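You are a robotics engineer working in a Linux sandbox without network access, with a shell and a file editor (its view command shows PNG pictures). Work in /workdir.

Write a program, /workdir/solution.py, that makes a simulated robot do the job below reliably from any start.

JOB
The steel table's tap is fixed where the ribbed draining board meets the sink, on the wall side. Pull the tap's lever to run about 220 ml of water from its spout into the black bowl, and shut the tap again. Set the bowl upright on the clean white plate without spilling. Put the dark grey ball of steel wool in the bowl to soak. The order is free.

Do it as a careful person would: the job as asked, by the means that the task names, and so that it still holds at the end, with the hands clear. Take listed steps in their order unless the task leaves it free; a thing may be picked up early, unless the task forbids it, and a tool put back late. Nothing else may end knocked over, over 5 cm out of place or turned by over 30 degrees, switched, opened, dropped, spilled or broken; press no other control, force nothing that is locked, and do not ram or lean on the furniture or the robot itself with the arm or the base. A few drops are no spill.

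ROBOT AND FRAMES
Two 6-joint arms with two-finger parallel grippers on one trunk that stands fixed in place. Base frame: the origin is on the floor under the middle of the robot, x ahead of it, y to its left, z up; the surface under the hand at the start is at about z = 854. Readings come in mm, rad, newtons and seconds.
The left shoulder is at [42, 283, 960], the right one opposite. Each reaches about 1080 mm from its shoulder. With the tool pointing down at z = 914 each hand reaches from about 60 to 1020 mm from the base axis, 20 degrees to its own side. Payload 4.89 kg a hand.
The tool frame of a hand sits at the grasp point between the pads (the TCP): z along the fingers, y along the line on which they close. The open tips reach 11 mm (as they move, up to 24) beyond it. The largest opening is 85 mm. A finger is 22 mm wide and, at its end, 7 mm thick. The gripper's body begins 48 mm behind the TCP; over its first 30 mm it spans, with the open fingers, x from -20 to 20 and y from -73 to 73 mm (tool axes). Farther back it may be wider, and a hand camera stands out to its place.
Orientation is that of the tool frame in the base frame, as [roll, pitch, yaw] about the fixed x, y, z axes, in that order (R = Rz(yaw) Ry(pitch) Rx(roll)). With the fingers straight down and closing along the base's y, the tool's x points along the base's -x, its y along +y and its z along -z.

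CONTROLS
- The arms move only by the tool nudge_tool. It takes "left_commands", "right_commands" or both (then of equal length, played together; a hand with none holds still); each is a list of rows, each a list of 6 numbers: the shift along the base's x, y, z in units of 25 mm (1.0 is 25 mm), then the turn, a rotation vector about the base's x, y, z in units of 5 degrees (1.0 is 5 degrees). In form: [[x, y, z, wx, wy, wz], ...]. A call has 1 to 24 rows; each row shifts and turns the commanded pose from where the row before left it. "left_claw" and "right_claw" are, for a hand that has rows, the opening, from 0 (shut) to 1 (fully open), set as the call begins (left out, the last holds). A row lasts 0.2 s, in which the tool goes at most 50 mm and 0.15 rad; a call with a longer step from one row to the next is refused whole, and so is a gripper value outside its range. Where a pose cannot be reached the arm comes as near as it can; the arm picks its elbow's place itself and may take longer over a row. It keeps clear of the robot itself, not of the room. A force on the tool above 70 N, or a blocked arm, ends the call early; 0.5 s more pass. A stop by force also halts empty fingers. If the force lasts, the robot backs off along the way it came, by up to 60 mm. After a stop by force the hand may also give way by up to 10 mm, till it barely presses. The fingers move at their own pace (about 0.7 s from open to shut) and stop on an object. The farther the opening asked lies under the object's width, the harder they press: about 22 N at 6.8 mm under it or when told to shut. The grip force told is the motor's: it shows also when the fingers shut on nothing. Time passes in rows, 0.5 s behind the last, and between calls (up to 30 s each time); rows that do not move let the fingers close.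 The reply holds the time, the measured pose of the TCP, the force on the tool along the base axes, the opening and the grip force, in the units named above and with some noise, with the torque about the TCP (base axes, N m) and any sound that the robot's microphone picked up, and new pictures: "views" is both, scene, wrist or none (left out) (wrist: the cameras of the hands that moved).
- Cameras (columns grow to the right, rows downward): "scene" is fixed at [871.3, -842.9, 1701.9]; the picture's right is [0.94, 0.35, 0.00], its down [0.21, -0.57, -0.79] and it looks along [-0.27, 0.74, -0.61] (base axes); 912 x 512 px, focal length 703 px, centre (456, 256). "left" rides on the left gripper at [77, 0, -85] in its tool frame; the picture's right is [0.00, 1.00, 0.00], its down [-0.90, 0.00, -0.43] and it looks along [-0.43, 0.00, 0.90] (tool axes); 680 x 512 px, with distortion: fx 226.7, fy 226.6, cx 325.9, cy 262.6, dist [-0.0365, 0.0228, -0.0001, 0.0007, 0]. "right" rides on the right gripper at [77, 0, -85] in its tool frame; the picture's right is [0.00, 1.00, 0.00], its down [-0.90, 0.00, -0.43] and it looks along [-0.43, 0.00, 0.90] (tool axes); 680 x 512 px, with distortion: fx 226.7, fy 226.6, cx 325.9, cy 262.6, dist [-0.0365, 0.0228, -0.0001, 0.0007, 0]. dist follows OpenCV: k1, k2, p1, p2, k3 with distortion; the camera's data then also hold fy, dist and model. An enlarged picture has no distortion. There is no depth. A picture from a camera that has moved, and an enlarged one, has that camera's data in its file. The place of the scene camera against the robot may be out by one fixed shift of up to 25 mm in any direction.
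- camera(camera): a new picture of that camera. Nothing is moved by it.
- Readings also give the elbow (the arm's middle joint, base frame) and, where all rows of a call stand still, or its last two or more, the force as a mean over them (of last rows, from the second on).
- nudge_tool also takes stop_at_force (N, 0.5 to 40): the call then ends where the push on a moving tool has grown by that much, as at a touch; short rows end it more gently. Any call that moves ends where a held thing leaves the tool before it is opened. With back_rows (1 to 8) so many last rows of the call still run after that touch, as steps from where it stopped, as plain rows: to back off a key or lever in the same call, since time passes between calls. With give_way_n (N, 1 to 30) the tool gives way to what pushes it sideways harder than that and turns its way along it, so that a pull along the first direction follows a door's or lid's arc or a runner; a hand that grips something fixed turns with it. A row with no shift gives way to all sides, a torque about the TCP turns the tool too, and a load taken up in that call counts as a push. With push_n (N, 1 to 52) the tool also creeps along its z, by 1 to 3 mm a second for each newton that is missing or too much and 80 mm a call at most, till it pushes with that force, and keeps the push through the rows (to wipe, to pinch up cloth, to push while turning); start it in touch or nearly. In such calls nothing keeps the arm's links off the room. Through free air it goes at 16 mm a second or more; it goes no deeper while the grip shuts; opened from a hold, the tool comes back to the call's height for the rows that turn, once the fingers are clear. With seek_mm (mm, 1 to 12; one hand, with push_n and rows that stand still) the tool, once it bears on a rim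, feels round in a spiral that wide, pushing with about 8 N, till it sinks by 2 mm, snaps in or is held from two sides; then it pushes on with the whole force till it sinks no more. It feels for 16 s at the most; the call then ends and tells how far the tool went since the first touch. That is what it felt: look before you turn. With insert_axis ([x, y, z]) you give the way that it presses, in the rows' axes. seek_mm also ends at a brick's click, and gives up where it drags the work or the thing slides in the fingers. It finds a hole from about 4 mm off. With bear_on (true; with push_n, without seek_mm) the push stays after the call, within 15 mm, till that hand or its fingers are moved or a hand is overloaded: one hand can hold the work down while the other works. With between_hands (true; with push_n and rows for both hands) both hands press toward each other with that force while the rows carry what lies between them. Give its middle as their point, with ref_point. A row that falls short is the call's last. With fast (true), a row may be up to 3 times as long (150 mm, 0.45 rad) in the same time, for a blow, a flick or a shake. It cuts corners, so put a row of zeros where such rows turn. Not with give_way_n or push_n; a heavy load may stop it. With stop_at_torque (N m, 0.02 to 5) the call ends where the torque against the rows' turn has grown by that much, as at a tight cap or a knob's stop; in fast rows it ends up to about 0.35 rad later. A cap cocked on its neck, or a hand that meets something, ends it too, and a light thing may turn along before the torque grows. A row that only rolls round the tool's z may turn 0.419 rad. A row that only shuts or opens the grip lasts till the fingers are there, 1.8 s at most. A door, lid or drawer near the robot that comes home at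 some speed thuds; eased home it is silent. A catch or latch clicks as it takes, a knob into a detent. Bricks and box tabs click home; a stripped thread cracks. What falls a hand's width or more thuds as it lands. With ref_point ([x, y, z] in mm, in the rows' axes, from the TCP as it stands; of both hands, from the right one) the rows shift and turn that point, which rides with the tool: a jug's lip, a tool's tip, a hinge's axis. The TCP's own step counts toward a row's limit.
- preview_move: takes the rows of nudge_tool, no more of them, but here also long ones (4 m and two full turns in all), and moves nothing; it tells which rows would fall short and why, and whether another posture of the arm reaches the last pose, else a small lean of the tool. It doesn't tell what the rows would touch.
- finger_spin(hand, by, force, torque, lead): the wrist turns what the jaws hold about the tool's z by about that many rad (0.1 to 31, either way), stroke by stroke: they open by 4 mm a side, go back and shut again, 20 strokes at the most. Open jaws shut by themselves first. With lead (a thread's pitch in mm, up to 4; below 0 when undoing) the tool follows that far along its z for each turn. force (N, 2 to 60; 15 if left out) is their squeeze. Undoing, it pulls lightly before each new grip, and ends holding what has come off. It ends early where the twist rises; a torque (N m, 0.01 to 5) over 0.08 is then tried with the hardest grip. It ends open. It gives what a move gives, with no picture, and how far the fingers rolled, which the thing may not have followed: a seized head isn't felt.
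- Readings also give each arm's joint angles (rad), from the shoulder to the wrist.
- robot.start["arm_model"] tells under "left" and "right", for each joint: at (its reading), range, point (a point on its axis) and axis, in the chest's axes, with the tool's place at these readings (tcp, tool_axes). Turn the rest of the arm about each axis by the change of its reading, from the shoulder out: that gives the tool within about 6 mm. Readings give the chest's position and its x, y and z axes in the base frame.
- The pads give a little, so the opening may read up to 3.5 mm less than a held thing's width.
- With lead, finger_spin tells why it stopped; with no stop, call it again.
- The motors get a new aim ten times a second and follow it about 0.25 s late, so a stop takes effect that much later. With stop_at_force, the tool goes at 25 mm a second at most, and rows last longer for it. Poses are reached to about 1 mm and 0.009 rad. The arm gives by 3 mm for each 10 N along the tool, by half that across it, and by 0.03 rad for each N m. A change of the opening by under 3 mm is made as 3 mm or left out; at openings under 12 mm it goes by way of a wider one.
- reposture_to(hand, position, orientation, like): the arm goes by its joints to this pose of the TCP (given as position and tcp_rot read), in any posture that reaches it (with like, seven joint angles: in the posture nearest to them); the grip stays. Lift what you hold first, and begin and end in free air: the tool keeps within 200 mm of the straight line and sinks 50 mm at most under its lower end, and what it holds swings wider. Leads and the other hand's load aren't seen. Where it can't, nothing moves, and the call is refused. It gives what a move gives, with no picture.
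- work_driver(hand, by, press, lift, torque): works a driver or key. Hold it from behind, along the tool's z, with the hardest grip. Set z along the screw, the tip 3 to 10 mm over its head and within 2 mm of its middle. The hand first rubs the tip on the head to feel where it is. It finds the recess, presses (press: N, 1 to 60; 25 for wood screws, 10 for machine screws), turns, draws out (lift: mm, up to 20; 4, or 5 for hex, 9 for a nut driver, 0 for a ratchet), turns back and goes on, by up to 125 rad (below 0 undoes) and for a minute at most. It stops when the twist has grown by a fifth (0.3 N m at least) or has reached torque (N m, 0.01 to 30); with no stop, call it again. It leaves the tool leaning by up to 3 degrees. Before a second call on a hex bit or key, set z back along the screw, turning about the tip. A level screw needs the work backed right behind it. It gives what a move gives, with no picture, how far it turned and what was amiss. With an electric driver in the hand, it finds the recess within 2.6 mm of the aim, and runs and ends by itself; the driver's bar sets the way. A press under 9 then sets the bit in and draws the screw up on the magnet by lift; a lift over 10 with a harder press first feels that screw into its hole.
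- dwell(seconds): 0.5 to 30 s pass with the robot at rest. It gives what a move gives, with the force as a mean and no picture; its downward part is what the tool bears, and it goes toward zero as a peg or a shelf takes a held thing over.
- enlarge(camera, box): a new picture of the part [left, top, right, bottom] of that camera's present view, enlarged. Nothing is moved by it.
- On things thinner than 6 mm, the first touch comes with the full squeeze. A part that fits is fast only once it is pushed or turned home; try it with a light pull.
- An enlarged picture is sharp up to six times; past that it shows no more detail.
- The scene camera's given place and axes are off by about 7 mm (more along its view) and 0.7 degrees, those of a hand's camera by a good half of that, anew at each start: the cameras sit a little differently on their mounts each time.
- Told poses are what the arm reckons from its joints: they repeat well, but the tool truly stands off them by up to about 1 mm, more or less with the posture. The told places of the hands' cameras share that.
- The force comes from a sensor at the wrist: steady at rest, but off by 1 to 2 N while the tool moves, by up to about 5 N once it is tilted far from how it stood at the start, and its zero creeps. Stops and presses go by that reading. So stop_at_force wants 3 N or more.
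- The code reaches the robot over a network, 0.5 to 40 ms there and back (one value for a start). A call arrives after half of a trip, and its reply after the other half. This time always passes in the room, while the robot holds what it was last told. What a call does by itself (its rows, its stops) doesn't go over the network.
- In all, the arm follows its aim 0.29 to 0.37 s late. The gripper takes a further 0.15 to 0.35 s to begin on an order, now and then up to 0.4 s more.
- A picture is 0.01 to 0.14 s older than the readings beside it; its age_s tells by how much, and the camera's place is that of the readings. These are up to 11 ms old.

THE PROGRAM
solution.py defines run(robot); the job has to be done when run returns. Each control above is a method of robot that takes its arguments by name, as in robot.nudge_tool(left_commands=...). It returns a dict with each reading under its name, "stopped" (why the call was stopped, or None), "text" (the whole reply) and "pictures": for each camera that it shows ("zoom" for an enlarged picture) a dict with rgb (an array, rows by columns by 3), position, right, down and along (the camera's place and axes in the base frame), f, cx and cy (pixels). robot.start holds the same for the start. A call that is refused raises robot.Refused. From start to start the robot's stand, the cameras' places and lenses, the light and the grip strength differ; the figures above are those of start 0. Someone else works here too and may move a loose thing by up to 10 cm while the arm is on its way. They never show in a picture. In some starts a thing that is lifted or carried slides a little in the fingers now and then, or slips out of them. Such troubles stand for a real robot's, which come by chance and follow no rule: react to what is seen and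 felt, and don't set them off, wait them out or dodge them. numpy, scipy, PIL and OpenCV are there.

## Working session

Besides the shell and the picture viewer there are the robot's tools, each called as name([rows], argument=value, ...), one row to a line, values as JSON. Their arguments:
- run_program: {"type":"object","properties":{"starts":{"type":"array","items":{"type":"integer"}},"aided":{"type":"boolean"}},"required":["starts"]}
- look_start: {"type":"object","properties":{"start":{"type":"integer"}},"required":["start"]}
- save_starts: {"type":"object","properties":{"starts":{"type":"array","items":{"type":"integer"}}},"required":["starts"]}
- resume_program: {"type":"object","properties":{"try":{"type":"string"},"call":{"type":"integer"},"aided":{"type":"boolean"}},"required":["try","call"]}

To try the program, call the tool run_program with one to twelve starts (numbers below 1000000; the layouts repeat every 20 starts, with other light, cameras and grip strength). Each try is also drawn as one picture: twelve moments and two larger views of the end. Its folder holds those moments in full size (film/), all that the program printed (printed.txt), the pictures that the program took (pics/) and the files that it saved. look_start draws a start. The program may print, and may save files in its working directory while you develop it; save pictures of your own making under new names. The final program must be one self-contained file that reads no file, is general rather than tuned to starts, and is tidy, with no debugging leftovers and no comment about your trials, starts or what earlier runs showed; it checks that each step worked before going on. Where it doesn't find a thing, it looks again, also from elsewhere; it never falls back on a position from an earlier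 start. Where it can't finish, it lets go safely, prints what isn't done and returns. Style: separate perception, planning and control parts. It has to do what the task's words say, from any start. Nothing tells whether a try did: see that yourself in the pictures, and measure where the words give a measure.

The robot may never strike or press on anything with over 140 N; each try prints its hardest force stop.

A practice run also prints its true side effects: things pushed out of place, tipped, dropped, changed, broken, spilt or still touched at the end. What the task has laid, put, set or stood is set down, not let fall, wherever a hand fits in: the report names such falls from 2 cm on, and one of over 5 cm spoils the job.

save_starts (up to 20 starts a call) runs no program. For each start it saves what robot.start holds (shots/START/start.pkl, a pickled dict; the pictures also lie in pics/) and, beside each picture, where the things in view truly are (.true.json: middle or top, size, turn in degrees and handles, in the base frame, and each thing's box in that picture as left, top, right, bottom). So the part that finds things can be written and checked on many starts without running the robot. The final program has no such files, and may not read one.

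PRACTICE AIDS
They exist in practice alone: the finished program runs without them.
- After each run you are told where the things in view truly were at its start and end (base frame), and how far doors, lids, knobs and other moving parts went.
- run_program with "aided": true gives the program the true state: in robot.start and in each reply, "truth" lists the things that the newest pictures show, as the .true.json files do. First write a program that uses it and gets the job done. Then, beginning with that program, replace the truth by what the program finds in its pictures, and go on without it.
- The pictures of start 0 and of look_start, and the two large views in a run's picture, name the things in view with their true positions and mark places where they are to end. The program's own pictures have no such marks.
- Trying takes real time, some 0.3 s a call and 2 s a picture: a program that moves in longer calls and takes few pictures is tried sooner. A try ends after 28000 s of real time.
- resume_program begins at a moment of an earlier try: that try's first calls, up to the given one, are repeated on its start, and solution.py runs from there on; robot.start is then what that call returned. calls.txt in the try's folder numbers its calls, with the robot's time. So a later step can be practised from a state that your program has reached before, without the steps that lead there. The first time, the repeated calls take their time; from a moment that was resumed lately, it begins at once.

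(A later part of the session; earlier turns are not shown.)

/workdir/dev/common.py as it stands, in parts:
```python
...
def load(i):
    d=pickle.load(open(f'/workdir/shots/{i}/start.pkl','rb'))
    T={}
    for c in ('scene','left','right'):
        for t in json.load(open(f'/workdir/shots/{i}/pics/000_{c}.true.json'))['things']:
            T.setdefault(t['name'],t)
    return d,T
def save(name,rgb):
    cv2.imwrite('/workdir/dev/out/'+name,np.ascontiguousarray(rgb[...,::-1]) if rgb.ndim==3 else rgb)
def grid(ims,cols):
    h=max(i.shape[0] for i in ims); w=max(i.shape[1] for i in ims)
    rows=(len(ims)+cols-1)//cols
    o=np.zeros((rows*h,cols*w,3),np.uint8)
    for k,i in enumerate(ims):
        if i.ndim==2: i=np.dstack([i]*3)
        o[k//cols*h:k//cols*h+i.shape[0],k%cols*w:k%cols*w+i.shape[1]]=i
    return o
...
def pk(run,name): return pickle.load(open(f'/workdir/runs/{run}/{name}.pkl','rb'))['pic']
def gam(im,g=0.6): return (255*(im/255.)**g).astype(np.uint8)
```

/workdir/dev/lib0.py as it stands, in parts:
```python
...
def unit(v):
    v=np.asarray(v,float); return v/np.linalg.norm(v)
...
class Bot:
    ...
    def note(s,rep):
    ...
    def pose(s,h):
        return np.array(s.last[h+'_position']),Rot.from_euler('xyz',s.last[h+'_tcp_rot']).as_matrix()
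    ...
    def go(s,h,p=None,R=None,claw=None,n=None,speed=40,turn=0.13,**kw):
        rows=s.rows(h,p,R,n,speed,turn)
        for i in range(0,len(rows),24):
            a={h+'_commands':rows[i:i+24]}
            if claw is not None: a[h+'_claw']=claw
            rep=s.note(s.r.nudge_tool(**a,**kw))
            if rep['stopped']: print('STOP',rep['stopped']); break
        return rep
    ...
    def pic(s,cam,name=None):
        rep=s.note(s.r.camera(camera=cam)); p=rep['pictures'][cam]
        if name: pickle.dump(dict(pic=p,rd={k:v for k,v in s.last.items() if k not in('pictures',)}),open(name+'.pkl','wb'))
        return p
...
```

run_program(starts=[2,3,4,5,6,7], aided=true)

```text
start 2: the program ran to its end; ended at 135 s after 97 calls; force stops 0; side effects: none; picture: runs/005_start2/film.png
truly, at the start (base frame, mm): plastic bowl middle [560.0, -150.0, 887.0], turned -90.0 degrees; side plate middle [690.0, -290.0, 864.0], turned -90.0 degrees; steel scourer middle [470.0, -340.0, 871.0], turned -90.0 degrees; spray head middle [880.0, -485.0, 1013.0], turned -90.0 degrees; spray button middle [634.0, 87.0, 1018.0], slid to -0.0 (shut 0.0, open 3.0); small ladle middle [613.0, -505.0, 883.0], turned -72.0 degrees; plastic scraper middle [564.0, -472.0, 864.0], turned -74.0 degrees; spray spout middle [721.0, 19.0, 1171.0], turned to -0.0 degrees (shut 0.0, open 75.0); large ladle middle [674.0, -527.0, 891.0], turned -72.0 degrees; spray bottle middle [880.0, -474.0, 983.0], turned -90.0 degrees; paint flake middle [542.0, -266.0, 861.0], turned -16.0 degrees; paint flake middle [481.0, -168.0, 853.0], turned -94.0 degrees; paint flake middle [479.0, -262.0, 856.0], turned -69.0 degrees
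truly, at the end (base frame, mm): plastic bowl middle [691.0, -286.0, 893.0], turned -87.0 degrees; side plate middle [690.0, -290.0, 864.0], turned -90.0 degrees; steel scourer middle [691.0, -286.0, 900.0], turned -90.0 degrees; spray button middle [634.0, 87.0, 1018.0], slid to -0.0 (shut 0.0, open 3.0); spray spout middle [721.0, 19.0, 1171.0], turned to -0.0 degrees (shut 0.0, open 75.0); plastic scraper middle [564.0, -472.0, 864.0], turned -74.0 degrees; paint flake middle [375.0, 45.0, 851.0], turned -30.0 degrees; small ladle middle [613.0, -505.0, 883.0], turned -72.0 degrees; paint flake middle [479.0, -262.0, 856.0], turned -69.0 degrees; paint flake middle [542.0, -266.0, 861.0], turned -16.0 degrees; paint flake middle [481.0, -168.0, 853.0], turned -94.0 degrees; large ladle middle [674.0, -527.0, 891.0], turned -72.0 degrees; tap lever middle [755.0, -64.0, 949.0], turned to -0.0 degrees (shut 0.0, open 24.0); spray head middle [880.0, -485.0, 1013.0], turned -90.0 degrees; spray bottle middle [880.0, -474.0, 983.0], turned -90.0 degrees
truly, parts that move: spray button slides from 0 (shut) to 3 (open) mm: -0 at the start, -0 to -0 on the way, -0 at the end; spray spout turns from 0 (shut) to 75 (open) degrees: -0 at the start, -0 to -0 on the way, -0 at the end; spray trigger turns from 0 (shut) to 20 (open) degrees: -0 at the start, -0 to -0 on the way, -0 at the end; tap lever turns from 0 (shut) to 24 (open) degrees: -0 at the start, -0 to 6.5 on the way, -0 at the end
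EVENT 23.2 plastic bowl [ 560. -150.  887.] -> [ 561. -147.  887.] rel [ -0.15 -63.74  54.41] -> [ -3.25 -63.24  54.02] tilt 1 open 3.5
shut t 23.2 left [491.1, -110.4, 913.5] [-2.759, 0.002, -2.095] F [1.2, -0.7, -0.4] T [0.11, 0.12, -0.01] open 3.5 34.5 None
bowl weight 1.9000000000000001
near t 29.9 left [523.3, 107.8, 928.4] [-2.761, 0.002, -2.095] F [0.9, -1.1, -2.4] T [0.14, 0.1, 0.03] open 3.5 34.9 None
under t 32.0 left [582.6, 128.0, 928.5] [-2.761, 0.002, -2.095] F [1.7, -0.4, -2.0] T [0.06, 0.21, -0.02] open 3.5 34.8 None
shut t 57.0 right [697.7, -102.0, 964.6] [3.133, 0.618, -2.562] F [1.9, 2.5, 2.7] T [-0.17, 0.18, -0.15] open 8.0 38.4 None
[0.15, 0.32, 0.49, 0.63, 0.84, 1.01, 1.15, 1.39, 1.51, 1.67, 1.87] final 2.0500000000000003
out t 70.8 left [493.2, 107.1, 928.6] [-2.759, 0.005, -2.094] F [1.3, -0.4, -4.1] T [0.15, 0.32, -0.02] open 3.5 35.0 None
mid t 74.9 left [490.3, -109.6, 948.7] [-2.759, 0.005, -2.094] F [1.8, 0.3, -4.2] T [0.04, 0.4, -0.07] open 3.5 35.1 None
over t 79.6 left [620.8, -250.5, 948.5] [-2.759, 0.005, -2.094] F [1.0, -0.6, -4.3] T [0.15, 0.28, 0.0] open 3.5 35.1 None
down 23.563103127400723 -0.13
down 21.063103127400723 -0.34
down 19.063103127400723 0.35
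down 17.063103127400723 -0.51
down 14.9631031274007 -0.81
down 12.863103127400677 -0.38
down 11.063103127400723 -0.4
down 9.063103127400723 -0.45
down 7.063103127400723 -0.57
down 6.363103127400677 3.2
at wool t 115.6 right [469.8, -339.8, 882.3] [3.14, -0.002, -3.14] F [0.0, -0.3, 0.1] T [0.06, 0.0, 0.02] open 85.1 0.0 None
wool shut t 118.6 right [470.0, -339.9, 887.3] [3.14, 0.005, -3.138] F [-2.9, -0.4, 12.5] T [0.04, 0.02, -0.01] open 49.9 11.3 None
wool up t 120.9 right [470.1, -340.0, 975.9] [-3.138, 0.0, -3.138] F [-0.1, -0.2, -0.7] T [0.03, -0.02, -0.02] open 49.3 9.2 None
wool over t 124.4 right [690.4, -285.9, 980.7] [3.141, 0.003, -3.138] F [-0.3, -0.1, -0.8] T [0.02, -0.07, 0.02] open 49.3 9.2 None
wool in t 127.3 right [690.9, -286.1, 899.7] [-3.14, 0.003, -3.138] F [0.1, -0.3, 0.7] T [0.04, 0.0, 0.0] open 49.3 9.2 None
EVENT 129.5 steel scourer [ 691. -286.  884.] -> [ 691. -286.  899.] rel [-0.05  0.12 15.7 ] -> [-0.1  0.1  0.7] tilt 0 open 75.2
wool open t 129.5 right [690.9, -286.1, 899.7] [-3.14, 0.003, -3.138] F [-0.1, -0.1, 0.0] T [0.02, -0.01, -0.01] open 75.2 0.0 None

start 3: the program ran to its end; ended at 133 s after 97 calls; force stops 0; side effects: none; picture: runs/005_start3/film.png
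truly, at the start (base frame, mm): plastic bowl middle [610.0, -150.0, 887.0], turned -90.0 degrees; side plate middle [740.0, -290.0, 864.0], turned -90.0 degrees; steel scourer middle [520.0, -340.0, 871.0], turned -90.0 degrees; spray button middle [684.0, 87.0, 1018.0], slid to -0.0 (shut 0.0, open 3.0); spray spout middle [771.0, 19.0, 1171.0], turned to -0.0 degrees (shut 0.0, open 75.0); paint flake middle [529.0, -262.0, 856.0], turned -69.0 degrees; paint flake middle [592.0, -266.0, 861.0], turned -16.0 degrees; paint flake middle [425.0, 45.0, 851.0], turned -30.0 degrees; plastic scraper middle [614.0, -472.0, 864.0], turned -74.0 degrees; paint flake middle [531.0, -168.0, 853.0], turned -94.0 degrees; tap lever middle [805.0, -64.0, 949.0], turned to -0.0 degrees (shut 0.0, open 24.0); small ladle middle [663.0, -505.0, 883.0], turned -72.0 degrees; large ladle middle [724.0, -527.0, 891.0], turned -72.0 degrees; spray head middle [930.0, -485.0, 1013.0], turned -90.0 degrees
truly, at the end (base frame, mm): plastic bowl middle [741.0, -287.0, 893.0], turned -87.0 degrees; side plate middle [740.0, -290.0, 864.0], turned -90.0 degrees; steel scourer middle [740.0, -287.0, 901.0], turned -90.0 degrees; spray button middle [684.0, 87.0, 1018.0], slid to -0.0 (shut 0.0, open 3.0); spray spout middle [771.0, 19.0, 1171.0], turned to -0.0 degrees (shut 0.0, open 75.0); plastic scraper middle [614.0, -472.0, 864.0], turned -74.0 degrees; paint flake middle [425.0, 45.0, 851.0], turned -30.0 degrees; small ladle middle [663.0, -505.0, 883.0], turned -72.0 degrees; paint flake middle [529.0, -262.0, 856.0], turned -69.0 degrees; paint flake middle [592.0, -266.0, 861.0], turned -16.0 degrees; paint flake middle [531.0, -168.0, 853.0], turned -94.0 degrees; large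 ladle middle [724.0, -527.0, 891.0], turned -72.0 degrees; tap lever middle [805.0, -64.0, 949.0], turned to -0.0 degrees (shut 0.0, open 24.0); spray head middle [930.0, -485.0, 1013.0], turned -90.0 degrees; spray bottle middle [930.0, -474.0, 983.0], turned -90.0 degrees
truly, parts that move: spray button slides from 0 (shut) to 3 (open) mm: -0 at the start, -0 to -0 on the way, -0 at the end; spray spout turns from 0 (shut) to 75 (open) degrees: -0 at the start, -0 to -0 on the way, -0 at the end; tap lever turns from 0 (shut) to 24 (open) degrees: -0 at the start, -0 to 7.4 on the way, -0 at the end; spray trigger turns from 0 (shut) to 20 (open) degrees: -0 at the start, -0 to -0 on the way, -0 at the end
shut t 22.1 left [540.8, -110.2, 912.8] [-2.763, 0.005, -2.096] F [0.6, -1.2, 1.5] T [0.18, 0.08, -0.01] open 3.6 19.5 None
bowl weight 1.53
near t 29.0 left [573.1, 107.6, 928.7] [-2.759, 0.003, -2.094] F [0.3, -0.7, -0.2] T [0.2, 0.17, 0.02] open 3.6 19.1 None
under t 31.1 left [632.6, 128.8, 927.7] [-2.759, 0.003, -2.094] F [0.1, -0.9, -0.2] T [0.21, 0.14, 0.04] open 3.6 20.5 None
shut t 55.9 right [747.4, -102.0, 964.6] [-3.142, 0.623, -2.564] F [3.1, -0.5, -2.0] T [0.01, -0.2, -0.09] open 8.4 23.7 None
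[0.17, 0.34, 0.48, 0.67, 0.82, 0.99, 1.15, 1.31, 1.51, 1.7, 1.93] final 2.13
out t 69.8 left [543.2, 107.2, 929.3] [-2.765, 0.003, -2.095] F [1.0, -0.6, -2.2] T [0.28, 0.42, -0.01] open 3.6 20.7 None
mid t 73.9 left [540.6, -110.3, 947.9] [-2.759, -0.004, -2.093] F [0.4, -0.3, -2.2] T [0.23, 0.35, -0.02] open 3.6 20.5 None
over t 78.6 left [670.7, -249.4, 948.1] [-2.759, -0.004, -2.093] F [0.3, -0.4, -2.1] T [0.23, 0.34, 0.0] open 3.6 20.9 None
down 23.063103127400723 -0.08
down 20.9631031274007 -0.17
down 19.063103127400723 -0.09
down 16.76310312740077 -0.07
down 15.763103127400768 -0.12
down 13.4631031274007 0.01
down 11.4631031274007 -0.05
down 9.263103127400768 -0.34
down 7.4631031274007 0.19
down 6.263103127400768 2.67
at wool t 114.2 right [520.3, -340.6, 882.8] [-3.138, -0.002, -3.14] F [0.0, -0.4, 0.6] T [0.07, 0.0, 0.01] open 85.2 0.0 None
wool shut t 117.2 right [520.7, -340.7, 888.0] [-3.136, 0.004, -3.14] F [-2.7, 0.6, 12.4] T [-0.1, 0.13, -0.02] open 50.8 10.7 None
wool up t 119.3 right [519.7, -340.0, 976.1] [-3.138, 0.0, -3.14] F [0.1, -0.4, 0.1] T [0.06, 0.04, -0.01] open 50.0 8.3 None
wool over t 122.8 right [740.7, -287.3, 981.3] [-3.138, 0.002, -3.14] F [0.1, -0.4, 0.4] T [0.06, 0.02, 0.0] open 50.0 9.3 None
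wool in t 125.7 right [741.2, -287.1, 899.5] [-3.138, 0.002, -3.14] F [0.4, 0.7, 1.9] T [-0.1, 0.07, 0.0] open 50.0 8.5 None
EVENT 127.6 steel scourer [ 741. -287.  883.] -> [ 741. -287.  901.] rel [ 0.23  0.16 16.5 ] -> [ 0.1   0.09 -1.9 ] tilt 0 open 75.2
wool open t 127.6 right [741.1, -287.1, 899.1] [-3.138, 0.002, -3.14] F [-0.4, 0.8, 1.0] T [-0.12, -0.04, 0.01] open 75.2 0.1 None

start 4: the program ran to its end; ended at 129 s after 94 calls; force stops 0; side effects: none; picture: runs/005_start4/film.png
truly, at the start (base frame, mm): plastic bowl middle [610.0, -100.0, 887.0], turned -90.0 degrees; side plate middle [740.0, -240.0, 864.0], turned -90.0 degrees; steel scourer middle [520.0, -290.0, 871.0], turned -90.0 degrees; spray button middle [684.0, 137.0, 1018.0], slid to -0.0 (shut 0.0, open 3.0); spray spout middle [771.0, 69.0, 1171.0], turned to -0.0 degrees (shut 0.0, open 75.0); paint flake middle [529.0, -212.0, 856.0], turned -69.0 degrees; paint flake middle [592.0, -216.0, 861.0], turned -16.0 degrees; plastic scraper middle [614.0, -421.0, 864.0], turned -74.0 degrees; paint flake middle [531.0, -118.0, 853.0], turned -94.0 degrees; small ladle middle [663.0, -455.0, 883.0], turned -72.0 degrees
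truly, at the end (base frame, mm): plastic bowl middle [742.0, -237.0, 893.0], turned -87.0 degrees; side plate middle [740.0, -240.0, 864.0], turned -90.0 degrees; steel scourer middle [742.0, -236.0, 901.0], turned -90.0 degrees; spray spout middle [771.0, 69.0, 1171.0], turned to -0.0 degrees (shut 0.0, open 75.0); plastic scraper middle [614.0, -421.0, 864.0], turned -74.0 degrees; paint flake middle [425.0, 95.0, 851.0], turned -30.0 degrees; small ladle middle [663.0, -455.0, 883.0], turned -72.0 degrees; paint flake middle [529.0, -212.0, 856.0], turned -69.0 degrees; paint flake middle [592.0, -216.0, 861.0], turned -16.0 degrees; paint flake middle [531.0, -118.0, 853.0], turned -94.0 degrees; large ladle middle [724.0, -477.0, 891.0], turned -72.0 degrees; tap lever middle [805.0, -14.0, 949.0], turned to -0.0 degrees (shut 0.0, open 24.0); spray head middle [930.0, -435.0, 1013.0], turned -90.0 degrees; spray bottle middle [930.0, -424.0, 983.0], turned -90.0 degrees
truly, parts that move: spray button slides from 0 (shut) to 3 (open) mm: -0 at the start, -0 to -0 on the way, -0 at the end; spray spout turns from 0 (shut) to 75 (open) degrees: -0 at the start, -0 to -0 on the way, -0 at the end; tap lever turns from 0 (shut) to 24 (open) degrees: -0 at the start, -0 to 6.6 on the way, -0 at the end; spray trigger turns from 0 (shut) to 20 (open) degrees: -0 at the start, -0 to -0 on the way, -0 at the end
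EVENT 22.1 plastic bowl [ 610. -100.  887.] -> [610. -96. 887.] rel [ -0.26 -64.13  54.59] -> [ -3.19 -62.48  53.76] tilt 1 open 3.6
shut t 22.1 left [540.5, -60.2, 913.3] [-2.756, 0.005, -2.089] F [1.3, -0.6, 0.0] T [0.07, 0.16, -0.02] open 3.6 34.2 None
EVENT 23.7 plastic bowl [610. -96. 887.] -> [613. -97. 897.] rel [ -3.19 -62.48  53.76] -> [ -3.19 -63.2   58.94] tilt 1 open 3.1
bowl weight 2.13
near t 28.7 left [572.3, 158.4, 928.6] [-2.758, 0.002, -2.091] F [0.7, -0.8, -1.4] T [0.1, 0.11, 0.01] open 3.1 34.6 None
under t 30.7 left [633.7, 177.6, 928.0] [-2.758, 0.002, -2.091] F [0.7, -0.8, -1.4] T [0.11, 0.12, -0.02] open 3.1 34.6 None
shut t 56.1 right [747.5, -52.7, 963.9] [-3.138, 0.623, -2.555] F [2.7, -2.0, 1.1] T [0.21, -0.17, -0.19] open 8.1 38.3 None
[0.1, 0.25, 0.44, 0.75, 0.87, 1.05, 1.14, 1.31, 1.47, 1.63, 1.81, 1.98] final 2.13
out t 69.7 left [542.7, 158.6, 928.8] [-2.759, -0.002, -2.091] F [1.3, -0.3, -3.8] T [0.13, 0.36, -0.05] open 3.1 35.4 None
mid t 73.7 left [540.0, -60.6, 948.8] [-2.759, -0.002, -2.091] F [1.3, -0.1, -3.6] T [0.08, 0.36, -0.05] open 3.1 35.0 None
over t 78.4 left [671.5, -200.0, 948.6] [-2.752, 0.002, -2.089] F [0.4, -0.2, -3.2] T [0.11, 0.26, -0.05] open 3.1 35.0 None
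down 23.063103127400723 -0.01
down 20.76310312740077 0.05
down 18.76310312740077 0.23
down 16.76310312740077 0.13
down 14.663103127400746 -0.18
down 12.4631031274007 -0.11
down 11.4631031274007 -0.14
down 10.363103127400677 4.3
at wool t 110.0 right [520.1, -289.6, 882.3] [3.137, -0.002, 3.14] F [0.2, -0.2, 0.1] T [0.03, 0.04, 0.01] open 85.1 0.0 None
wool shut t 112.9 right [520.5, -289.6, 887.2] [3.135, 0.004, 3.14] F [-2.3, -0.3, 12.2] T [-0.02, 0.08, 0.0] open 50.7 10.1 None
wool up t 115.2 right [519.1, -290.2, 976.3] [3.134, 0.0, 3.139] F [0.2, 0.0, -0.3] T [0.0, 0.04, -0.01] open 50.4 8.3 None
wool over t 118.6 right [742.3, -236.8, 981.1] [3.134, 0.0, 3.139] F [0.0, -0.5, -0.2] T [0.06, 0.0, 0.0] open 50.4 8.7 None
wool in t 121.5 right [742.2, -236.7, 899.7] [3.134, 0.002, 3.139] F [0.1, -0.1, 1.3] T [0.01, 0.02, 0.0] open 50.1 8.4 None
EVENT 123.5 steel scourer [ 742. -236.  883.] -> [ 742. -235.  901.] rel [ 0.24  0.57 16.7 ] -> [ 0.2   1.61 -1.39] tilt 0 open 75.3
wool open t 123.5 right [742.2, -236.6, 899.6] [3.134, 0.002, 3.139] F [0.1, 0.2, 0.4] T [-0.03, 0.02, 0.02] open 75.3 0.0 None

start 5: the program ran to its end; ended at 132 s after 96 calls; force stops 0; side effects: none; picture: runs/005_start5/film.png
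truly, at the start (base frame, mm): plastic bowl middle [660.0, -50.0, 887.0], turned -90.0 degrees; side plate middle [790.0, -190.0, 864.0], turned -90.0 degrees; steel scourer middle [570.0, -240.0, 871.0], turned -90.0 degrees; spray button middle [734.0, 187.0, 1018.0], slid to -0.0 (shut 0.0, open 3.0); paint flake middle [579.0, -162.0, 856.0], turned -69.0 degrees; spray spout middle [821.0, 119.0, 1171.0], turned to -0.0 degrees (shut 0.0, open 75.0); paint flake middle [642.0, -166.0, 861.0], turned -16.0 degrees; plastic scraper middle [664.0, -372.0, 864.0], turned -74.0 degrees; small ladle middle [713.0, -405.0, 883.0], turned -72.0 degrees
truly, at the end (base frame, mm): plastic bowl middle [792.0, -190.0, 893.0], turned -88.0 degrees; side plate middle [790.0, -190.0, 864.0], turned -90.0 degrees; steel scourer middle [792.0, -189.0, 901.0], turned -100.0 degrees; spray button middle [734.0, 187.0, 1018.0], slid to -0.0 (shut 0.0, open 3.0); spray spout middle [821.0, 119.0, 1171.0], turned to -0.0 degrees (shut 0.0, open 75.0); plastic scraper middle [664.0, -372.0, 864.0], turned -74.0 degrees; paint flake middle [475.0, 145.0, 851.0], turned -30.0 degrees; small ladle middle [713.0, -405.0, 883.0], turned -72.0 degrees; paint flake middle [579.0, -162.0, 856.0], turned -69.0 degrees; paint flake middle [642.0, -166.0, 861.0], turned -16.0 degrees; paint flake middle [581.0, -68.0, 853.0], turned -94.0 degrees; large ladle middle [774.0, -427.0, 891.0], turned -72.0 degrees; tap lever middle [855.0, 36.0, 949.0], turned to -0.0 degrees (shut 0.0, open 24.0); spray head middle [980.0, -385.0, 1013.0], turned -90.0 degrees; spray bottle middle [980.0, -374.0, 983.0], turned -90.0 degrees
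truly, parts that move: spray button slides from 0 (shut) to 3 (open) mm: -0 at the start, -0 to -0 on the way, -0 at the end; spray spout turns from 0 (shut) to 75 (open) degrees: -0 at the start, -0 to -0 on the way, -0 at the end; tap lever turns from 0 (shut) to 24 (open) degrees: -0 at the start, -0 to 6.8 on the way, -0 at the end; spray trigger turns from 0 (shut) to 20 (open) degrees: -0 at the start, -0 to -0 on the way, -0 at the end
EVENT 23.0 plastic bowl [660. -50. 887.] -> [661. -47. 887.] rel [  0.69 -63.83  54.33] -> [ -2.38 -63.34  53.98] tilt 1 open 3.1
shut t 23.0 left [591.5, -9.6, 913.5] [-2.76, 0.004, -2.096] F [-1.3, 0.0, 0.1] T [-0.02, -0.16, 0.03] open 3.1 16.2 None
bowl weight 1.63
near t 29.7 left [623.1, 208.1, 928.5] [-2.761, 0.002, -2.089] F [-1.0, -0.4, -0.9] T [0.07, -0.03, 0.05] open 3.1 16.0 None
under t 31.8 left [682.3, 227.4, 928.0] [-2.756, 0.005, -2.089] F [-1.3, 0.1, -1.4] T [0.0, -0.1, 0.03] open 3.1 15.8 None
shut t 57.3 right [797.5, -2.1, 964.4] [3.136, 0.621, -2.561] F [-0.9, -1.0, 2.6] T [-0.2, -0.24, -0.26] open 8.5 19.7 None
[0.15, 0.31, 0.5, 0.6, 0.77, 0.92, 1.13, 1.29, 1.45, 1.66, 1.81, 2.01] final 2.22
EVENT 70.9 plastic bowl [752. 190. 897.] -> [664. 170. 896.] rel [ -2.09 -61.94  57.43] -> [ -1.35 -62.2   60.6 ] tilt 2 open 3.1
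out t 70.9 left [593.6, 208.7, 929.0] [-2.759, 0.002, -2.091] F [-0.5, 0.3, -3.5] T [0.08, 0.17, -0.02] open 3.1 15.5 None
mid t 75.0 left [590.6, -10.1, 948.4] [-2.756, -0.002, -2.098] F [-1.2, 0.5, -3.3] T [0.03, 0.1, 0.01] open 3.1 15.5 None
over t 79.7 left [720.4, -150.4, 948.6] [-2.754, -0.001, -2.096] F [-1.5, 0.5, -3.4] T [0.01, 0.05, 0.01] open 3.1 15.6 None
down 22.363103127400677 0.09
down 20.4631031274007 -0.17
down 18.4631031274007 -0.22
down 17.363103127400677 -0.07
down 14.9631031274007 -0.1
down 12.9631031274007 0.48
down 12.163103127400746 3.21
EVENT 107.3 steel scourer [ 570. -240.  871.] -> [ 564. -269.  871.] rel [ -0.62  -0.24 160.  ] -> [  6.18 -28.55  60.42] tilt 0 open 84.7
at wool t 112.4 right [563.7, -268.5, 882.5] [3.142, -0.002, -3.138] F [-0.5, 0.7, -0.5] T [-0.1, -0.07, 0.01] open 84.7 0.0 None
wool shut t 115.1 right [564.3, -268.3, 887.4] [3.14, -0.004, 3.136] F [-1.1, -0.1, 9.2] T [-0.07, 0.14, 0.0] open 52.0 9.5 None
wool up t 117.4 right [563.7, -269.2, 976.0] [3.138, -0.005, 3.136] F [-0.2, 0.4, -0.7] T [-0.05, -0.03, -0.02] open 51.3 8.4 None
wool over t 121.1 right [791.7, -190.3, 981.9] [3.14, 0.005, 3.136] F [-0.4, 0.7, -0.7] T [-0.1, -0.05, -0.01] open 51.3 7.6 None
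wool in t 124.0 right [791.7, -190.4, 899.1] [3.14, 0.005, 3.136] F [-0.8, -0.1, 1.1] T [0.03, -0.1, 0.01] open 50.7 7.2 None
EVENT 126.0 steel scourer [ 792. -190.  883.] -> [ 792. -189.  901.] rel [-0.22  0.38 16.1 ] -> [-0.29  1.42 -1.79] tilt 0 open 75.1
wool open t 126.0 right [791.7, -190.4, 899.2] [3.133, 0.0, 3.137] F [-0.6, -0.1, 0.9] T [0.03, -0.08, 0.01] open 75.1 0.1 None

start 6: the program ran to its end; ended at 137 s after 98 calls; force stops 0; side effects: none; picture: runs/005_start6/film.png
truly, at the start (base frame, mm): plastic bowl middle [610.0, 0.0, 887.0], turned -90.0 degrees; side plate middle [740.0, -140.0, 864.0], turned -90.0 degrees; steel scourer middle [520.0, -190.0, 871.0], turned -90.0 degrees; spray button middle [684.0, 237.0, 1018.0], slid to -0.0 (shut 0.0, open 3.0); spray spout middle [771.0, 169.0, 1171.0], turned to -0.0 degrees (shut 0.0, open 75.0); paint flake middle [529.0, -112.0, 856.0], turned -69.0 degrees; paint flake middle [592.0, -116.0, 861.0], turned -16.0 degrees; paint flake middle [425.0, 195.0, 851.0], turned -30.0 degrees; paint flake middle [531.0, -18.0, 853.0], turned -94.0 degrees; plastic scraper middle [614.0, -321.0, 864.0], turned -74.0 degrees; small ladle middle [663.0, -355.0, 883.0], turned -72.0 degrees; tap lever middle [805.0, 86.0, 949.0], turned to -0.0 degrees (shut 0.0, open 24.0); large ladle middle [724.0, -377.0, 891.0], turned -72.0 degrees; spray head middle [930.0, -335.0, 1013.0], turned -90.0 degrees; spray trigger middle [930.0, -355.0, 1121.0], turned to -0.0 degrees (shut 0.0, open 20.0)
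truly, at the end (base frame, mm): plastic bowl middle [741.0, -137.0, 893.0], turned -87.0 degrees; side plate middle [740.0, -140.0, 864.0], turned -90.0 degrees; steel scourer middle [741.0, -137.0, 902.0], turned -90.0 degrees; spray button middle [684.0, 237.0, 1018.0], slid to -0.0 (shut 0.0, open 3.0); spray spout middle [771.0, 169.0, 1171.0], turned to -0.0 degrees (shut 0.0, open 75.0); plastic scraper middle [614.0, -321.0, 864.0], turned -74.0 degrees; paint flake middle [425.0, 195.0, 851.0], turned -30.0 degrees; small ladle middle [663.0, -355.0, 883.0], turned -72.0 degrees; paint flake middle [529.0, -112.0, 856.0], turned -69.0 degrees; paint flake middle [592.0, -116.0, 861.0], turned -16.0 degrees; paint flake middle [531.0, -18.0, 853.0], turned -94.0 degrees; large ladle middle [724.0, -377.0, 891.0], turned -72.0 degrees; tap lever middle [805.0, 86.0, 949.0], turned to -0.0 degrees (shut 0.0, open 24.0); spray head middle [930.0, -335.0, 1013.0], turned -90.0 degrees; spray trigger middle [930.0, -355.0, 1121.0], turned to -0.0 degrees (shut 0.0, open 20.0); spray bottle middle [930.0, -324.0, 983.0], turned -90.0 degrees
truly, parts that move: spray button slides from 0 (shut) to 3 (open) mm: -0 at the start, -0 to -0 on the way, -0 at the end; spray spout turns from 0 (shut) to 75 (open) degrees: -0 at the start, -0 to -0 on the way, -0 at the end; tap lever turns from 0 (shut) to 24 (open) degrees: -0 at the start, -0 to 6.8 on the way, -0 at the end; spray trigger turns from 0 (shut) to 20 (open) degrees: -0 at the start, -0 to -0 on the way, -0 at the end
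EVENT 22.7 plastic bowl [610.   0. 887.] -> [611.   3. 887.] rel [ -0.04 -64.31  54.42] -> [ -3.39 -63.64  54.26] tilt 1 open 3.5
shut t 22.7 left [540.6, 39.7, 913.5] [-2.758, 0.0, -2.094] F [0.0, -0.5, 0.0] T [0.02, -0.05, -0.01] open 3.5 26.0 None
bowl weight 1.79
near t 29.5 left [573.9, 257.7, 928.2] [-2.76, 0.0, -2.093] F [0.1, -0.5, -1.3] T [0.1, 0.06, 0.02] open 3.5 25.7 None
under t 31.7 left [632.3, 277.8, 928.4] [-2.76, 0.0, -2.093] F [0.1, 0.3, -1.4] T [-0.02, 0.05, 0.01] open 3.5 25.6 None
shut t 57.8 right [747.2, 48.0, 964.5] [3.14, 0.623, -2.559] F [1.3, 0.1, 2.3] T [0.14, -0.05, 0.05] open 8.4 30.1 None
[0.15, 0.28, 0.44, 0.59, 0.79, 0.97, 1.13, 1.31, 1.46, 1.63, 1.82, 2.01] final 2.3099999999999996
out t 72.2 left [543.1, 258.1, 929.4] [-2.763, 0.0, -2.093] F [0.8, -0.3, -3.9] T [0.13, 0.28, 0.0] open 3.5 26.3 None
mid t 76.3 left [540.7, 40.2, 948.0] [-2.761, 0.0, -2.093] F [0.5, 0.7, -3.0] T [0.06, 0.3, -0.03] open 3.5 26.2 None
over t 81.0 left [670.0, -100.3, 948.0] [-2.754, -0.003, -2.093] F [-0.4, 0.1, -3.6] T [0.08, 0.16, 0.04] open 3.5 26.5 None
down 23.26310312740077 0.65
down 21.363103127400677 0.21
down 18.9631031274007 0.31
down 16.863103127400677 -0.38
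down 15.063103127400723 -0.2
down 12.9631031274007 -0.07
down 11.4631031274007 0.16
down 8.9631031274007 -0.11
down 7.6631031274007455 0.44
down 6.263103127400768 3.59
at wool t 118.0 right [520.4, -189.8, 883.2] [-3.141, 0.002, -3.136] F [-0.2, 0.1, 0.5] T [0.01, -0.02, 0.02] open 85.0 0.0 None
wool shut t 120.9 right [520.8, -189.7, 888.1] [3.14, 0.005, -3.136] F [-2.8, -0.6, 10.1] T [-0.06, 0.0, -0.02] open 50.4 10.4 None
wool up t 123.0 right [519.7, -190.0, 976.2] [3.138, 0.002, -3.137] F [-0.2, -0.2, 0.0] T [0.03, -0.05, -0.01] open 50.0 9.3 None
wool over t 126.6 right [740.8, -137.3, 980.9] [3.138, 0.002, -3.137] F [-0.6, -0.2, 0.0] T [0.04, -0.11, -0.01] open 50.0 8.8 None
wool in t 129.5 right [741.0, -137.3, 899.7] [3.138, 0.004, -3.137] F [0.2, 0.0, 1.4] T [0.02, 0.02, -0.01] open 49.7 9.4 None
EVENT 131.5 steel scourer [ 740. -137.  883.] -> [ 741. -137.  902.] rel [ 1.07  0.24 16.7 ] -> [-0.01  0.31 -2.3 ] tilt 0 open 74.9
wool open t 131.5 right [741.0, -137.3, 899.7] [3.138, 0.004, -3.137] F [0.0, 0.5, 0.6] T [-0.05, -0.01, 0.0] open 74.9 0.1 None

start 7: the program crashed; ended at 101 s after 78 calls; force stops 0; side effects: ladle was pushed out of place; side plate was pushed out of place; spray bottle was pushed out of place; black bowl is still touched; picture: runs/005_start7/film.png
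truly, at the start (base frame, mm): plastic bowl middle [660.0, -100.0, 887.0], turned -90.0 degrees; side plate middle [790.0, -240.0, 864.0], turned -90.0 degrees; steel scourer middle [570.0, -290.0, 871.0], turned -90.0 degrees; paint flake middle [579.0, -212.0, 856.0], turned -69.0 degrees; paint flake middle [642.0, -216.0, 861.0], turned -16.0 degrees; plastic scraper middle [664.0, -422.0, 864.0], turned -74.0 degrees; spray button middle [734.0, 137.0, 1018.0], slid to -0.0 (shut 0.0, open 3.0)
truly, at the end (base frame, mm): plastic bowl middle [859.0, -292.0, 896.0], turned -82.0 degrees; side plate middle [940.0, -420.0, 862.0], turned -103.0 degrees; steel scourer middle [570.0, -290.0, 871.0], turned -90.0 degrees; paint flake middle [642.0, -216.0, 861.0], turned -16.0 degrees; small ladle middle [716.0, -475.0, 883.0], turned -82.0 degrees; paint flake middle [579.0, -212.0, 856.0], turned -69.0 degrees; plastic scraper middle [664.0, -422.0, 864.0], turned -74.0 degrees; tap lever middle [855.0, -14.0, 949.0], turned to -0.0 degrees (shut 0.0, open 24.0); paint flake middle [581.0, -118.0, 853.0], turned -94.0 degrees; paint flake middle [890.0, -33.0, 852.0], turned -58.0 degrees; large ladle middle [777.0, -532.0, 892.0], turned -95.0 degrees; spray bottle middle [1027.0, -520.0, 983.0], turned -106.0 degrees; spray head middle [1024.0, -530.0, 1013.0], turned -106.0 degrees; spray spout middle [821.0, 69.0, 1171.0], turned to -0.0 degrees (shut 0.0, open 75.0); spray button middle [734.0, 137.0, 1018.0], slid to -0.0 (shut 0.0, open 3.0)
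truly, parts that move: spray button slides from 0 (shut) to 3 (open) mm: -0 at the start, -0 to -0 on the way, -0 at the end; spray spout turns from 0 (shut) to 75 (open) degrees: -0 at the start, -0 to -0 on the way, -0 at the end; tap lever turns from 0 (shut) to 24 (open) degrees: -0 at the start, -0 to 7.2 on the way, -0 at the end; spray trigger turns from 0 (shut) to 20 (open) degrees: -0 at the start, -0 to -0 on the way, -0 at the end
 -44.59  83.7 ] tilt 18 open 7.2
EVENT 69.1 plastic bowl [744. 140. 865.] -> [743. 140. 862.] rel [  2.51 -44.59  83.7 ] -> [  3.02 -42.73  86.08] tilt 20 open 7.6
shut t 75.2 right [797.4, -52.4, 963.9] [3.138, 0.616, -2.565] F [0.4, -0.8, 3.1] T [0.0, 0.2, 0.01] open 8.0 25.8 None
[0.19, 0.23, 0.23, 0.2, 0.22, 0.21, 0.23, 0.19, 0.21, 0.2, 0.22, 0.22, 0.23, 0.2, 0.21, 0.22, 0.2, 0.2, 0.2, 0.21, 0.2, 0.22, 0.25, 0.2, 0.2, 0.21, 0.19, 0.2, 0.24, 0.2] final 0.16999999999999993
EVENT 88.9 plastic bowl [743. 140. 862.] -> [637. 121. 841.] rel [  2.78 -42.03  86.5 ] -> [  9.7  -20.03 103.  ] tilt 35 open 6.4
out t 88.9 left [592.9, 157.9, 929.3] [-2.763, 0.0, -2.098] F [0.6, -0.2, -1.7] T [0.07, 0.15, 0.0] open 6.4 25.6 None
EVENT 92.9 plastic bowl [637. 121. 841.] -> [670. -90. 893.] rel [  9.7  -20.03 103.  ] -> [-13.44 -56.81  83.15] tilt 11 open 3.2
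mid t 92.9 left [590.9, -59.7, 949.1] [-2.761, 0.0, -2.096] F [0.1, 1.7, -2.6] T [-0.16, 0.05, -0.01] open 3.2 21.7 None
EVENT 97.5 side plate [ 790. -240.  864.] -> [ 897. -353.  864.] rel [  56.17 -212.26  176.58] -> [  44.23 -180.51  165.73] tilt 0 open 3.2
over t 97.5 left [720.1, -200.2, 949.8] [-2.756, 0.003, -2.094] F [-2.4, 2.6, -1.7] T [-0.07, -0.04, 0.08] open 3.2 22.6 None
EVENT 100.1 plastic bowl [ 801. -231.  895.] -> [ 859. -292.  896.] rel [-13.58 -58.57  82.96] -> [-13.86 -60.3   80.46] tilt 10 open 3.2
EVENT 100.1 side plate [ 897. -353.  864.] -> [ 940. -419.  862.] rel [  44.23 -180.51  165.73] -> [  55.61 -170.69  163.13] tilt 2 open 3.2
over t 100.1 left [777.2, -260.7, 947.3] [-2.749, -0.002, -2.094] F [-1.0, 1.2, -1.8] T [-0.02, -0.03, 0.09] open 3.2 21.6 None
over t 101.2 left [777.7, -261.4, 947.7] [-2.747, -0.002, -2.095] F [-0.8, 1.0, -1.6] T [0.04, -0.06, 0.1] open 3.2 22.2 None
Traceback (most recent call last):
  File "solution.py", line 119, in run
    b.go('left',g3-Z*10,n=4)
    ~~~~^^^^^^^^^^^^^^^^^^^^
  File "solution.py", line 43, in go
    rep=s.note(s.r.nudge_tool(**a,**kw))
               ~~~~~~~~~~~~~~^^^^^^^^^^
Refused: row 2 steps farther than a row can; nothing moved
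```

```bash
cd /workdir; cut -c1-190 runs/005_start7/printed.txt | head -16;  cd dev; python3 -c "
from common import *
R='005_start7'
save('a.png',grid([cv2.resize(gam(pk(R,k)['rgb'],.7),None,fx=.75,fy=.75,interpolation=cv2.INTER_AREA) for k in ('held','under','full')],3))
"; grep -h "EVENT.*bowl" ../runs/005_start[45]/printed.txt | cut -c1-190
```

```text
shut t 23.1 left [590.6, -59.7, 913.8] [-2.756, 0.005, -2.098] F [-0.3, -0.9, -0.2] T [0.05, -0.12, 0.02] open 3.2 21.9 None
bowl weight 2.4
EVENT 29.7 plastic bowl [660. -97. 901.] -> [694. 115. 890.] rel [ -2.94 -62.57  54.  ] -> [  1.67 -62.98  66.64] tilt 4 open 2.8
near t 29.7 left [622.8, 158.2, 928.4] [-2.76, 0.004, -2.098] F [-0.2, -1.0, -1.5] T [0.13, -0.02, 0.07] open 2.8 21.2 None
under t 31.7 left [682.7, 178.1, 927.9] [-2.76, 0.004, -2.098] F [-0.5, -0.1, -1.6] T [0.02, -0.07, 0.0] open 2.8 21.9 None
EVENT 65.1 plastic bowl [752. 136. 881.] -> [750. 137. 876.] rel [  1.86 -58.33  72.38] -> [  2.01 -54.43  76.22] tilt 9 open 4.8
EVENT 67.1 plastic bowl [749. 137. 874.] -> [747. 138. 869.] rel [  2.56 -53.25  77.52] -> [  2.72 -49.4   81.27] tilt 14 open 6.4
EVENT 68.1 plastic bowl [747. 138. 869.] -> [744. 140. 865.] rel [  2.72 -49.4   81.27] -> [  2.51 -44.59  83.7 ] tilt 18 open 7.2
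EVENT 69.1 plastic bowl [744. 140. 865.] -> [743. 140. 862.] rel [  2.51 -44.59  83.7 ] -> [  3.02 -42.73  86.08] tilt 20 open 7.6
shut t 75.2 right [797.4, -52.4, 963.9] [3.138, 0.616, -2.565] F [0.4, -0.8, 3.1] T [0.0, 0.2, 0.01] open 8.0 25.8 None
[0.19, 0.23, 0.23, 0.2, 0.22, 0.21, 0.23, 0.19, 0.21, 0.2, 0.22, 0.22, 0.23, 0.2, 0.21, 0.22, 0.2, 0.2, 0.2, 0.21, 0.2, 0.22, 0.25, 0.2, 0.2, 0.21, 0.19, 0.2, 0.24, 0.2] final 0.169999999999
EVENT 88.9 plastic bowl [743. 140. 862.] -> [637. 121. 841.] rel [  2.78 -42.03  86.5 ] -> [  9.7  -20.03 103.  ] tilt 35 open 6.4
out t 88.9 left [592.9, 157.9, 929.3] [-2.763, 0.0, -2.098] F [0.6, -0.2, -1.7] T [0.07, 0.15, 0.0] open 6.4 25.6 None
EVENT 92.9 plastic bowl [637. 121. 841.] -> [670. -90. 893.] rel [  9.7  -20.03 103.  ] -> [-13.44 -56.81  83.15] tilt 11 open 3.2
mid t 92.9 left [590.9, -59.7, 949.1] [-2.761, 0.0, -2.096] F [0.1, 1.7, -2.6] T [-0.16, 0.05, -0.01] open 3.2 21.7 None
EVENT 97.5 side plate [ 790. -240.  864.] -> [ 897. -353.  864.] rel [  56.17 -212.26  176.58] -> [  44.23 -180.51  165.73] tilt 0 open 3.2
EVENT 22.1 plastic bowl [ 610. -100.  887.] -> [610. -96. 887.] rel [ -0.26 -64.13  54.59] -> [ -3.19 -62.48  53.76] tilt 1 open 3.6
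EVENT 23.7 plastic bowl [610. -96. 887.] -> [613. -97. 897.] rel [ -3.19 -62.48  53.76] -> [ -3.19 -63.2   58.94] tilt 1 open 3.1
EVENT 23.0 plastic bowl [660. -50. 887.] -> [661. -47. 887.] rel [  0.69 -63.83  54.33] -> [ -2.38 -63.34  53.98] tilt 1 open 3.1
EVENT 70.9 plastic bowl [752. 190. 897.] -> [664. 170. 896.] rel [ -2.09 -61.94  57.43] -> [ -1.35 -62.2   60.6 ] tilt 2 open 3.1
```

View /workdir/dev/out/a.png

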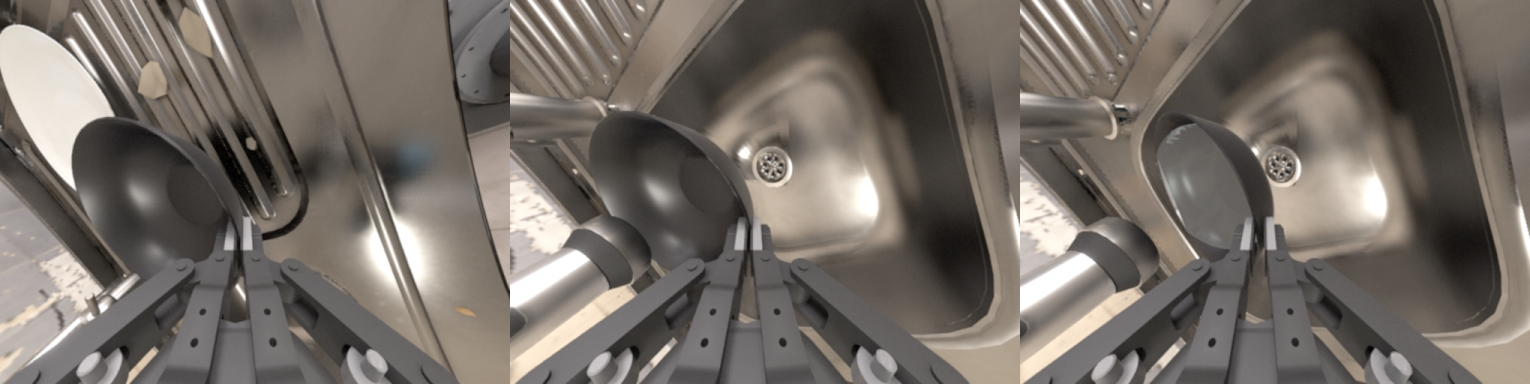

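```bash
cd /workdir/dev; python3 -c "
from common import *
for R in ('005_start7','005_start6','004_start1'):
  for k in ('bowl_at','held','under','prelever','full','plate_far'):
    d=pickle.load(open(f'/workdir/runs/{R}/{k}.pkl','rb')); r=d['rd']; t=d['truth']['plastic bowl']; print(R,k,r['time'],t['centre'],t['tilt'],t['foot_top_z'],r['left_force'],r.get('left_mean force'),r['left_wrist_torque'],r['left_opening'],r['left_grasp_force'])
R='005_start7'
save('a.png',grid([gam(pk(R,k)['rgb'],.7) for k in ('prelever','plate_far')],2))
"; ls ../runs/005_start7/film; sed -n 20,32p ../runs/005_start7/calls.txt
```

```text
005_start7 bowl_at 20.7 [660.0, -100.0, 887.0] 0 [854.0, 919.0] [-0.2, -0.5, -0.5] [-0.17, -0.44, -0.66] [0.03, -0.05, 0.04] 42.8 0.0
005_start7 held 26.3 [660.0, -97.0, 901.0] 1 [867.0, 935.0] [0.4, -0.1, -3.2] [0.39, -0.02, -3.06] [-0.03, 0.03, -0.03] 3.2 21.3
005_start7 under 31.7 [754.0, 134.0, 890.0] 4 [850.0, 929.0] [-0.5, -0.1, -1.6] None [0.02, -0.07, 0.0] 2.8 21.9
005_start7 prelever 35.4 [754.0, 134.0, 890.0] 4 [850.0, 930.0] [0.1, 0.3, -1.4] None [-0.01, 0.03, -0.04] 2.8 21.4
005_start7 full 77.7 [743.0, 140.0, 862.0] 20 [795.0, 929.0] [-0.2, 0.3, -1.8] [0.11, 0.18, -1.73] [0.14, 0.26, -0.02] 7.6 26.0
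005_start7 plate_far 84.4 [743.0, 140.0, 862.0] 20 [795.0, 930.0] [0.2, 0.4, -1.3] None [0.15, 0.36, -0.02] 7.6 25.5
005_start6 bowl_at 20.4 [610.0, 0.0, 887.0] 0 [854.0, 919.0] [-0.3, 0.1, -0.2] [-0.14, 0.09, -0.05] [-0.01, -0.07, 0.02] 43.0 0.0
005_start6 held 26.0 [611.0, 4.0, 901.0] 1 [867.0, 935.0] [0.4, -0.1, -1.7] [0.15, -0.18, -1.84] [0.03, 0.08, 0.01] 3.5 26.0
005_start6 under 31.7 [702.0, 242.0, 901.0] 1 [867.0, 935.0] [0.1, 0.3, -1.4] None [-0.02, 0.05, 0.01] 3.5 25.6
005_start6 prelever 35.4 [702.0, 242.0, 901.0] 1 [867.0, 935.0] [0.0, 0.3, -1.6] None [-0.02, 0.04, 0.02] 3.5 25.8
005_start6 full 60.3 [702.0, 242.0, 899.0] 1 [864.0, 934.0] [-0.1, 0.1, -3.9] [-0.2, 0.23, -3.63] [0.08, 0.17, 0.03] 3.5 26.4
005_start6 plate_far 67.3 [702.0, 242.0, 899.0] 1 [864.0, 934.0] [-0.1, 0.2, -3.5] None [0.08, 0.19, 0.03] 3.5 25.8
004_start1 bowl_at 21.7 [710.0, -100.0, 887.0] 0 [854.0, 919.0] [-0.1, -0.1, 0.6] [-0.01, -0.02, 0.7] [0.06, -0.01, 0.03] 42.5 0.1
004_start1 held 27.1 [709.0, -97.0, 901.0] 0 [867.0, 934.0] [-0.6, -0.5, -0.4] [-0.53, -0.45, -0.45] [0.16, 0.0, 0.03] 3.7 40.0
004_start1 under 32.7 [804.0, 137.0, 893.0] 3 [856.0, 931.0] [-0.3, -0.2, -0.4] None [0.11, 0.06, 0.01] 2.7 37.9
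004_start1 prelever 36.4 [804.0, 137.0, 893.0] 3 [856.0, 931.0] [0.0, -0.2, -0.2] None [0.11, 0.1, 0.01] 2.7 39.0
004_start1 full 60.8 [804.0, 137.0, 892.0] 3 [854.0, 930.0] [-0.1, 0.0, -2.0] [-0.26, 0.02, -2.23] [0.18, 0.26, 0.0] 2.7 39.9
004_start1 plate_far 67.7 [804.0, 137.0, 892.0] 3 [854.0, 929.0] [-0.3, 0.0, -2.1] None [0.16, 0.23, 0.01] 2.7 39.3
00_0s.png
01_12s.png
02_19s.png
03_32s.png
04_44s.png
05_49s.png
06_59s.png
07_64s.png
08_74s.png
09_86s.png
10_93s.png
11_101s.png
20 29.7 s nudge_tool
21 31.7 s nudge_tool
22 31.7 s camera
23 35.4 s nudge_tool
24 35.4 s camera
25 38.2 s nudge_tool
26 40.5 s nudge_tool
27 43.0 s dwell
28 44.0 s nudge_tool
29 45.0 s dwell
30 46.0 s dwell
31 47.0 s dwell
32 48.0 s dwell
```

View /workdir/dev/out/a.png

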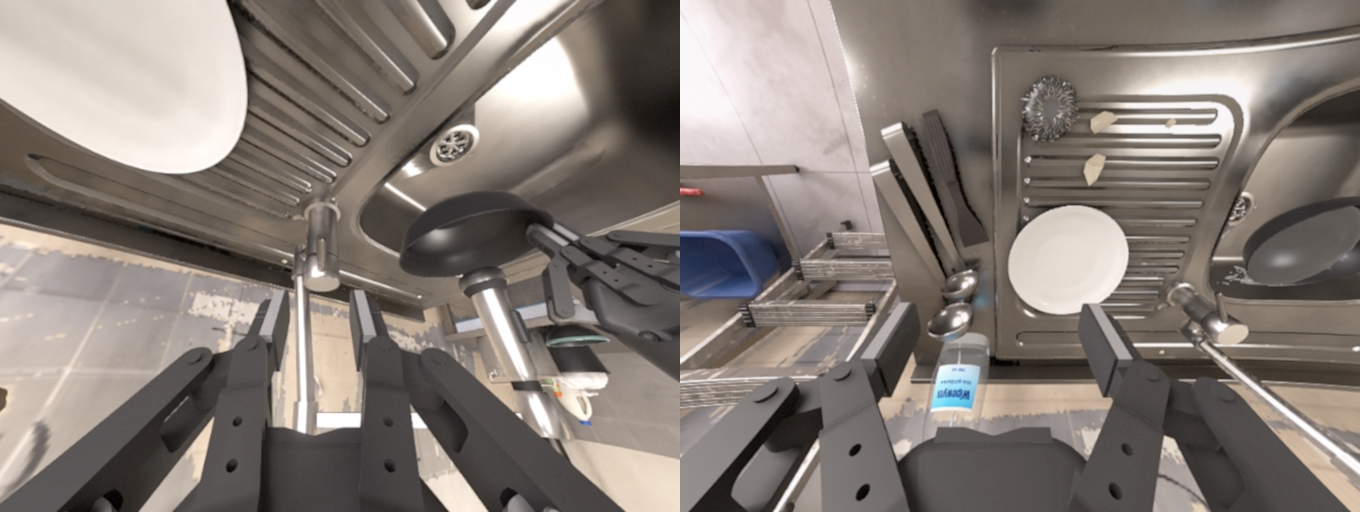

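```bash
cd /workdir/dev; cat > e4.py <<'E'
def run(robot):
    b=Bot(robot); b.pic('left')
    off=np.array([100,-150,0]); P=off+[768,145,939.]; ax=unit([-.55,.83,0])
    def log():
        r=b.note(robot.dwell(seconds=.5)); t=b.truth['plastic bowl']
        print(r['time'],r['left_mean force'],r['left_wrist_torque'],r['left_position'],r['left_opening'],r['left_grasp_force'],t['centre'],t['tilt'])
    def turn(deg,n=2):
        p,_=b.pose('right')
        r=b.note(robot.nudge_tool(right_commands=[[0,0,0]+list(ax*deg/5/n)]*n,ref_point=list(P-p)))
    log();log();turn(7)
    for k in range(10): log()
    turn(-8); log(); log(); b.pic('left','x')
    for k in range(3):
        b.go('left',b.pose('left')[0]+[0,0,3],n=2); log()
E
cat lib0.py e4.py > ../solution.py
```

```text
(no output)
```

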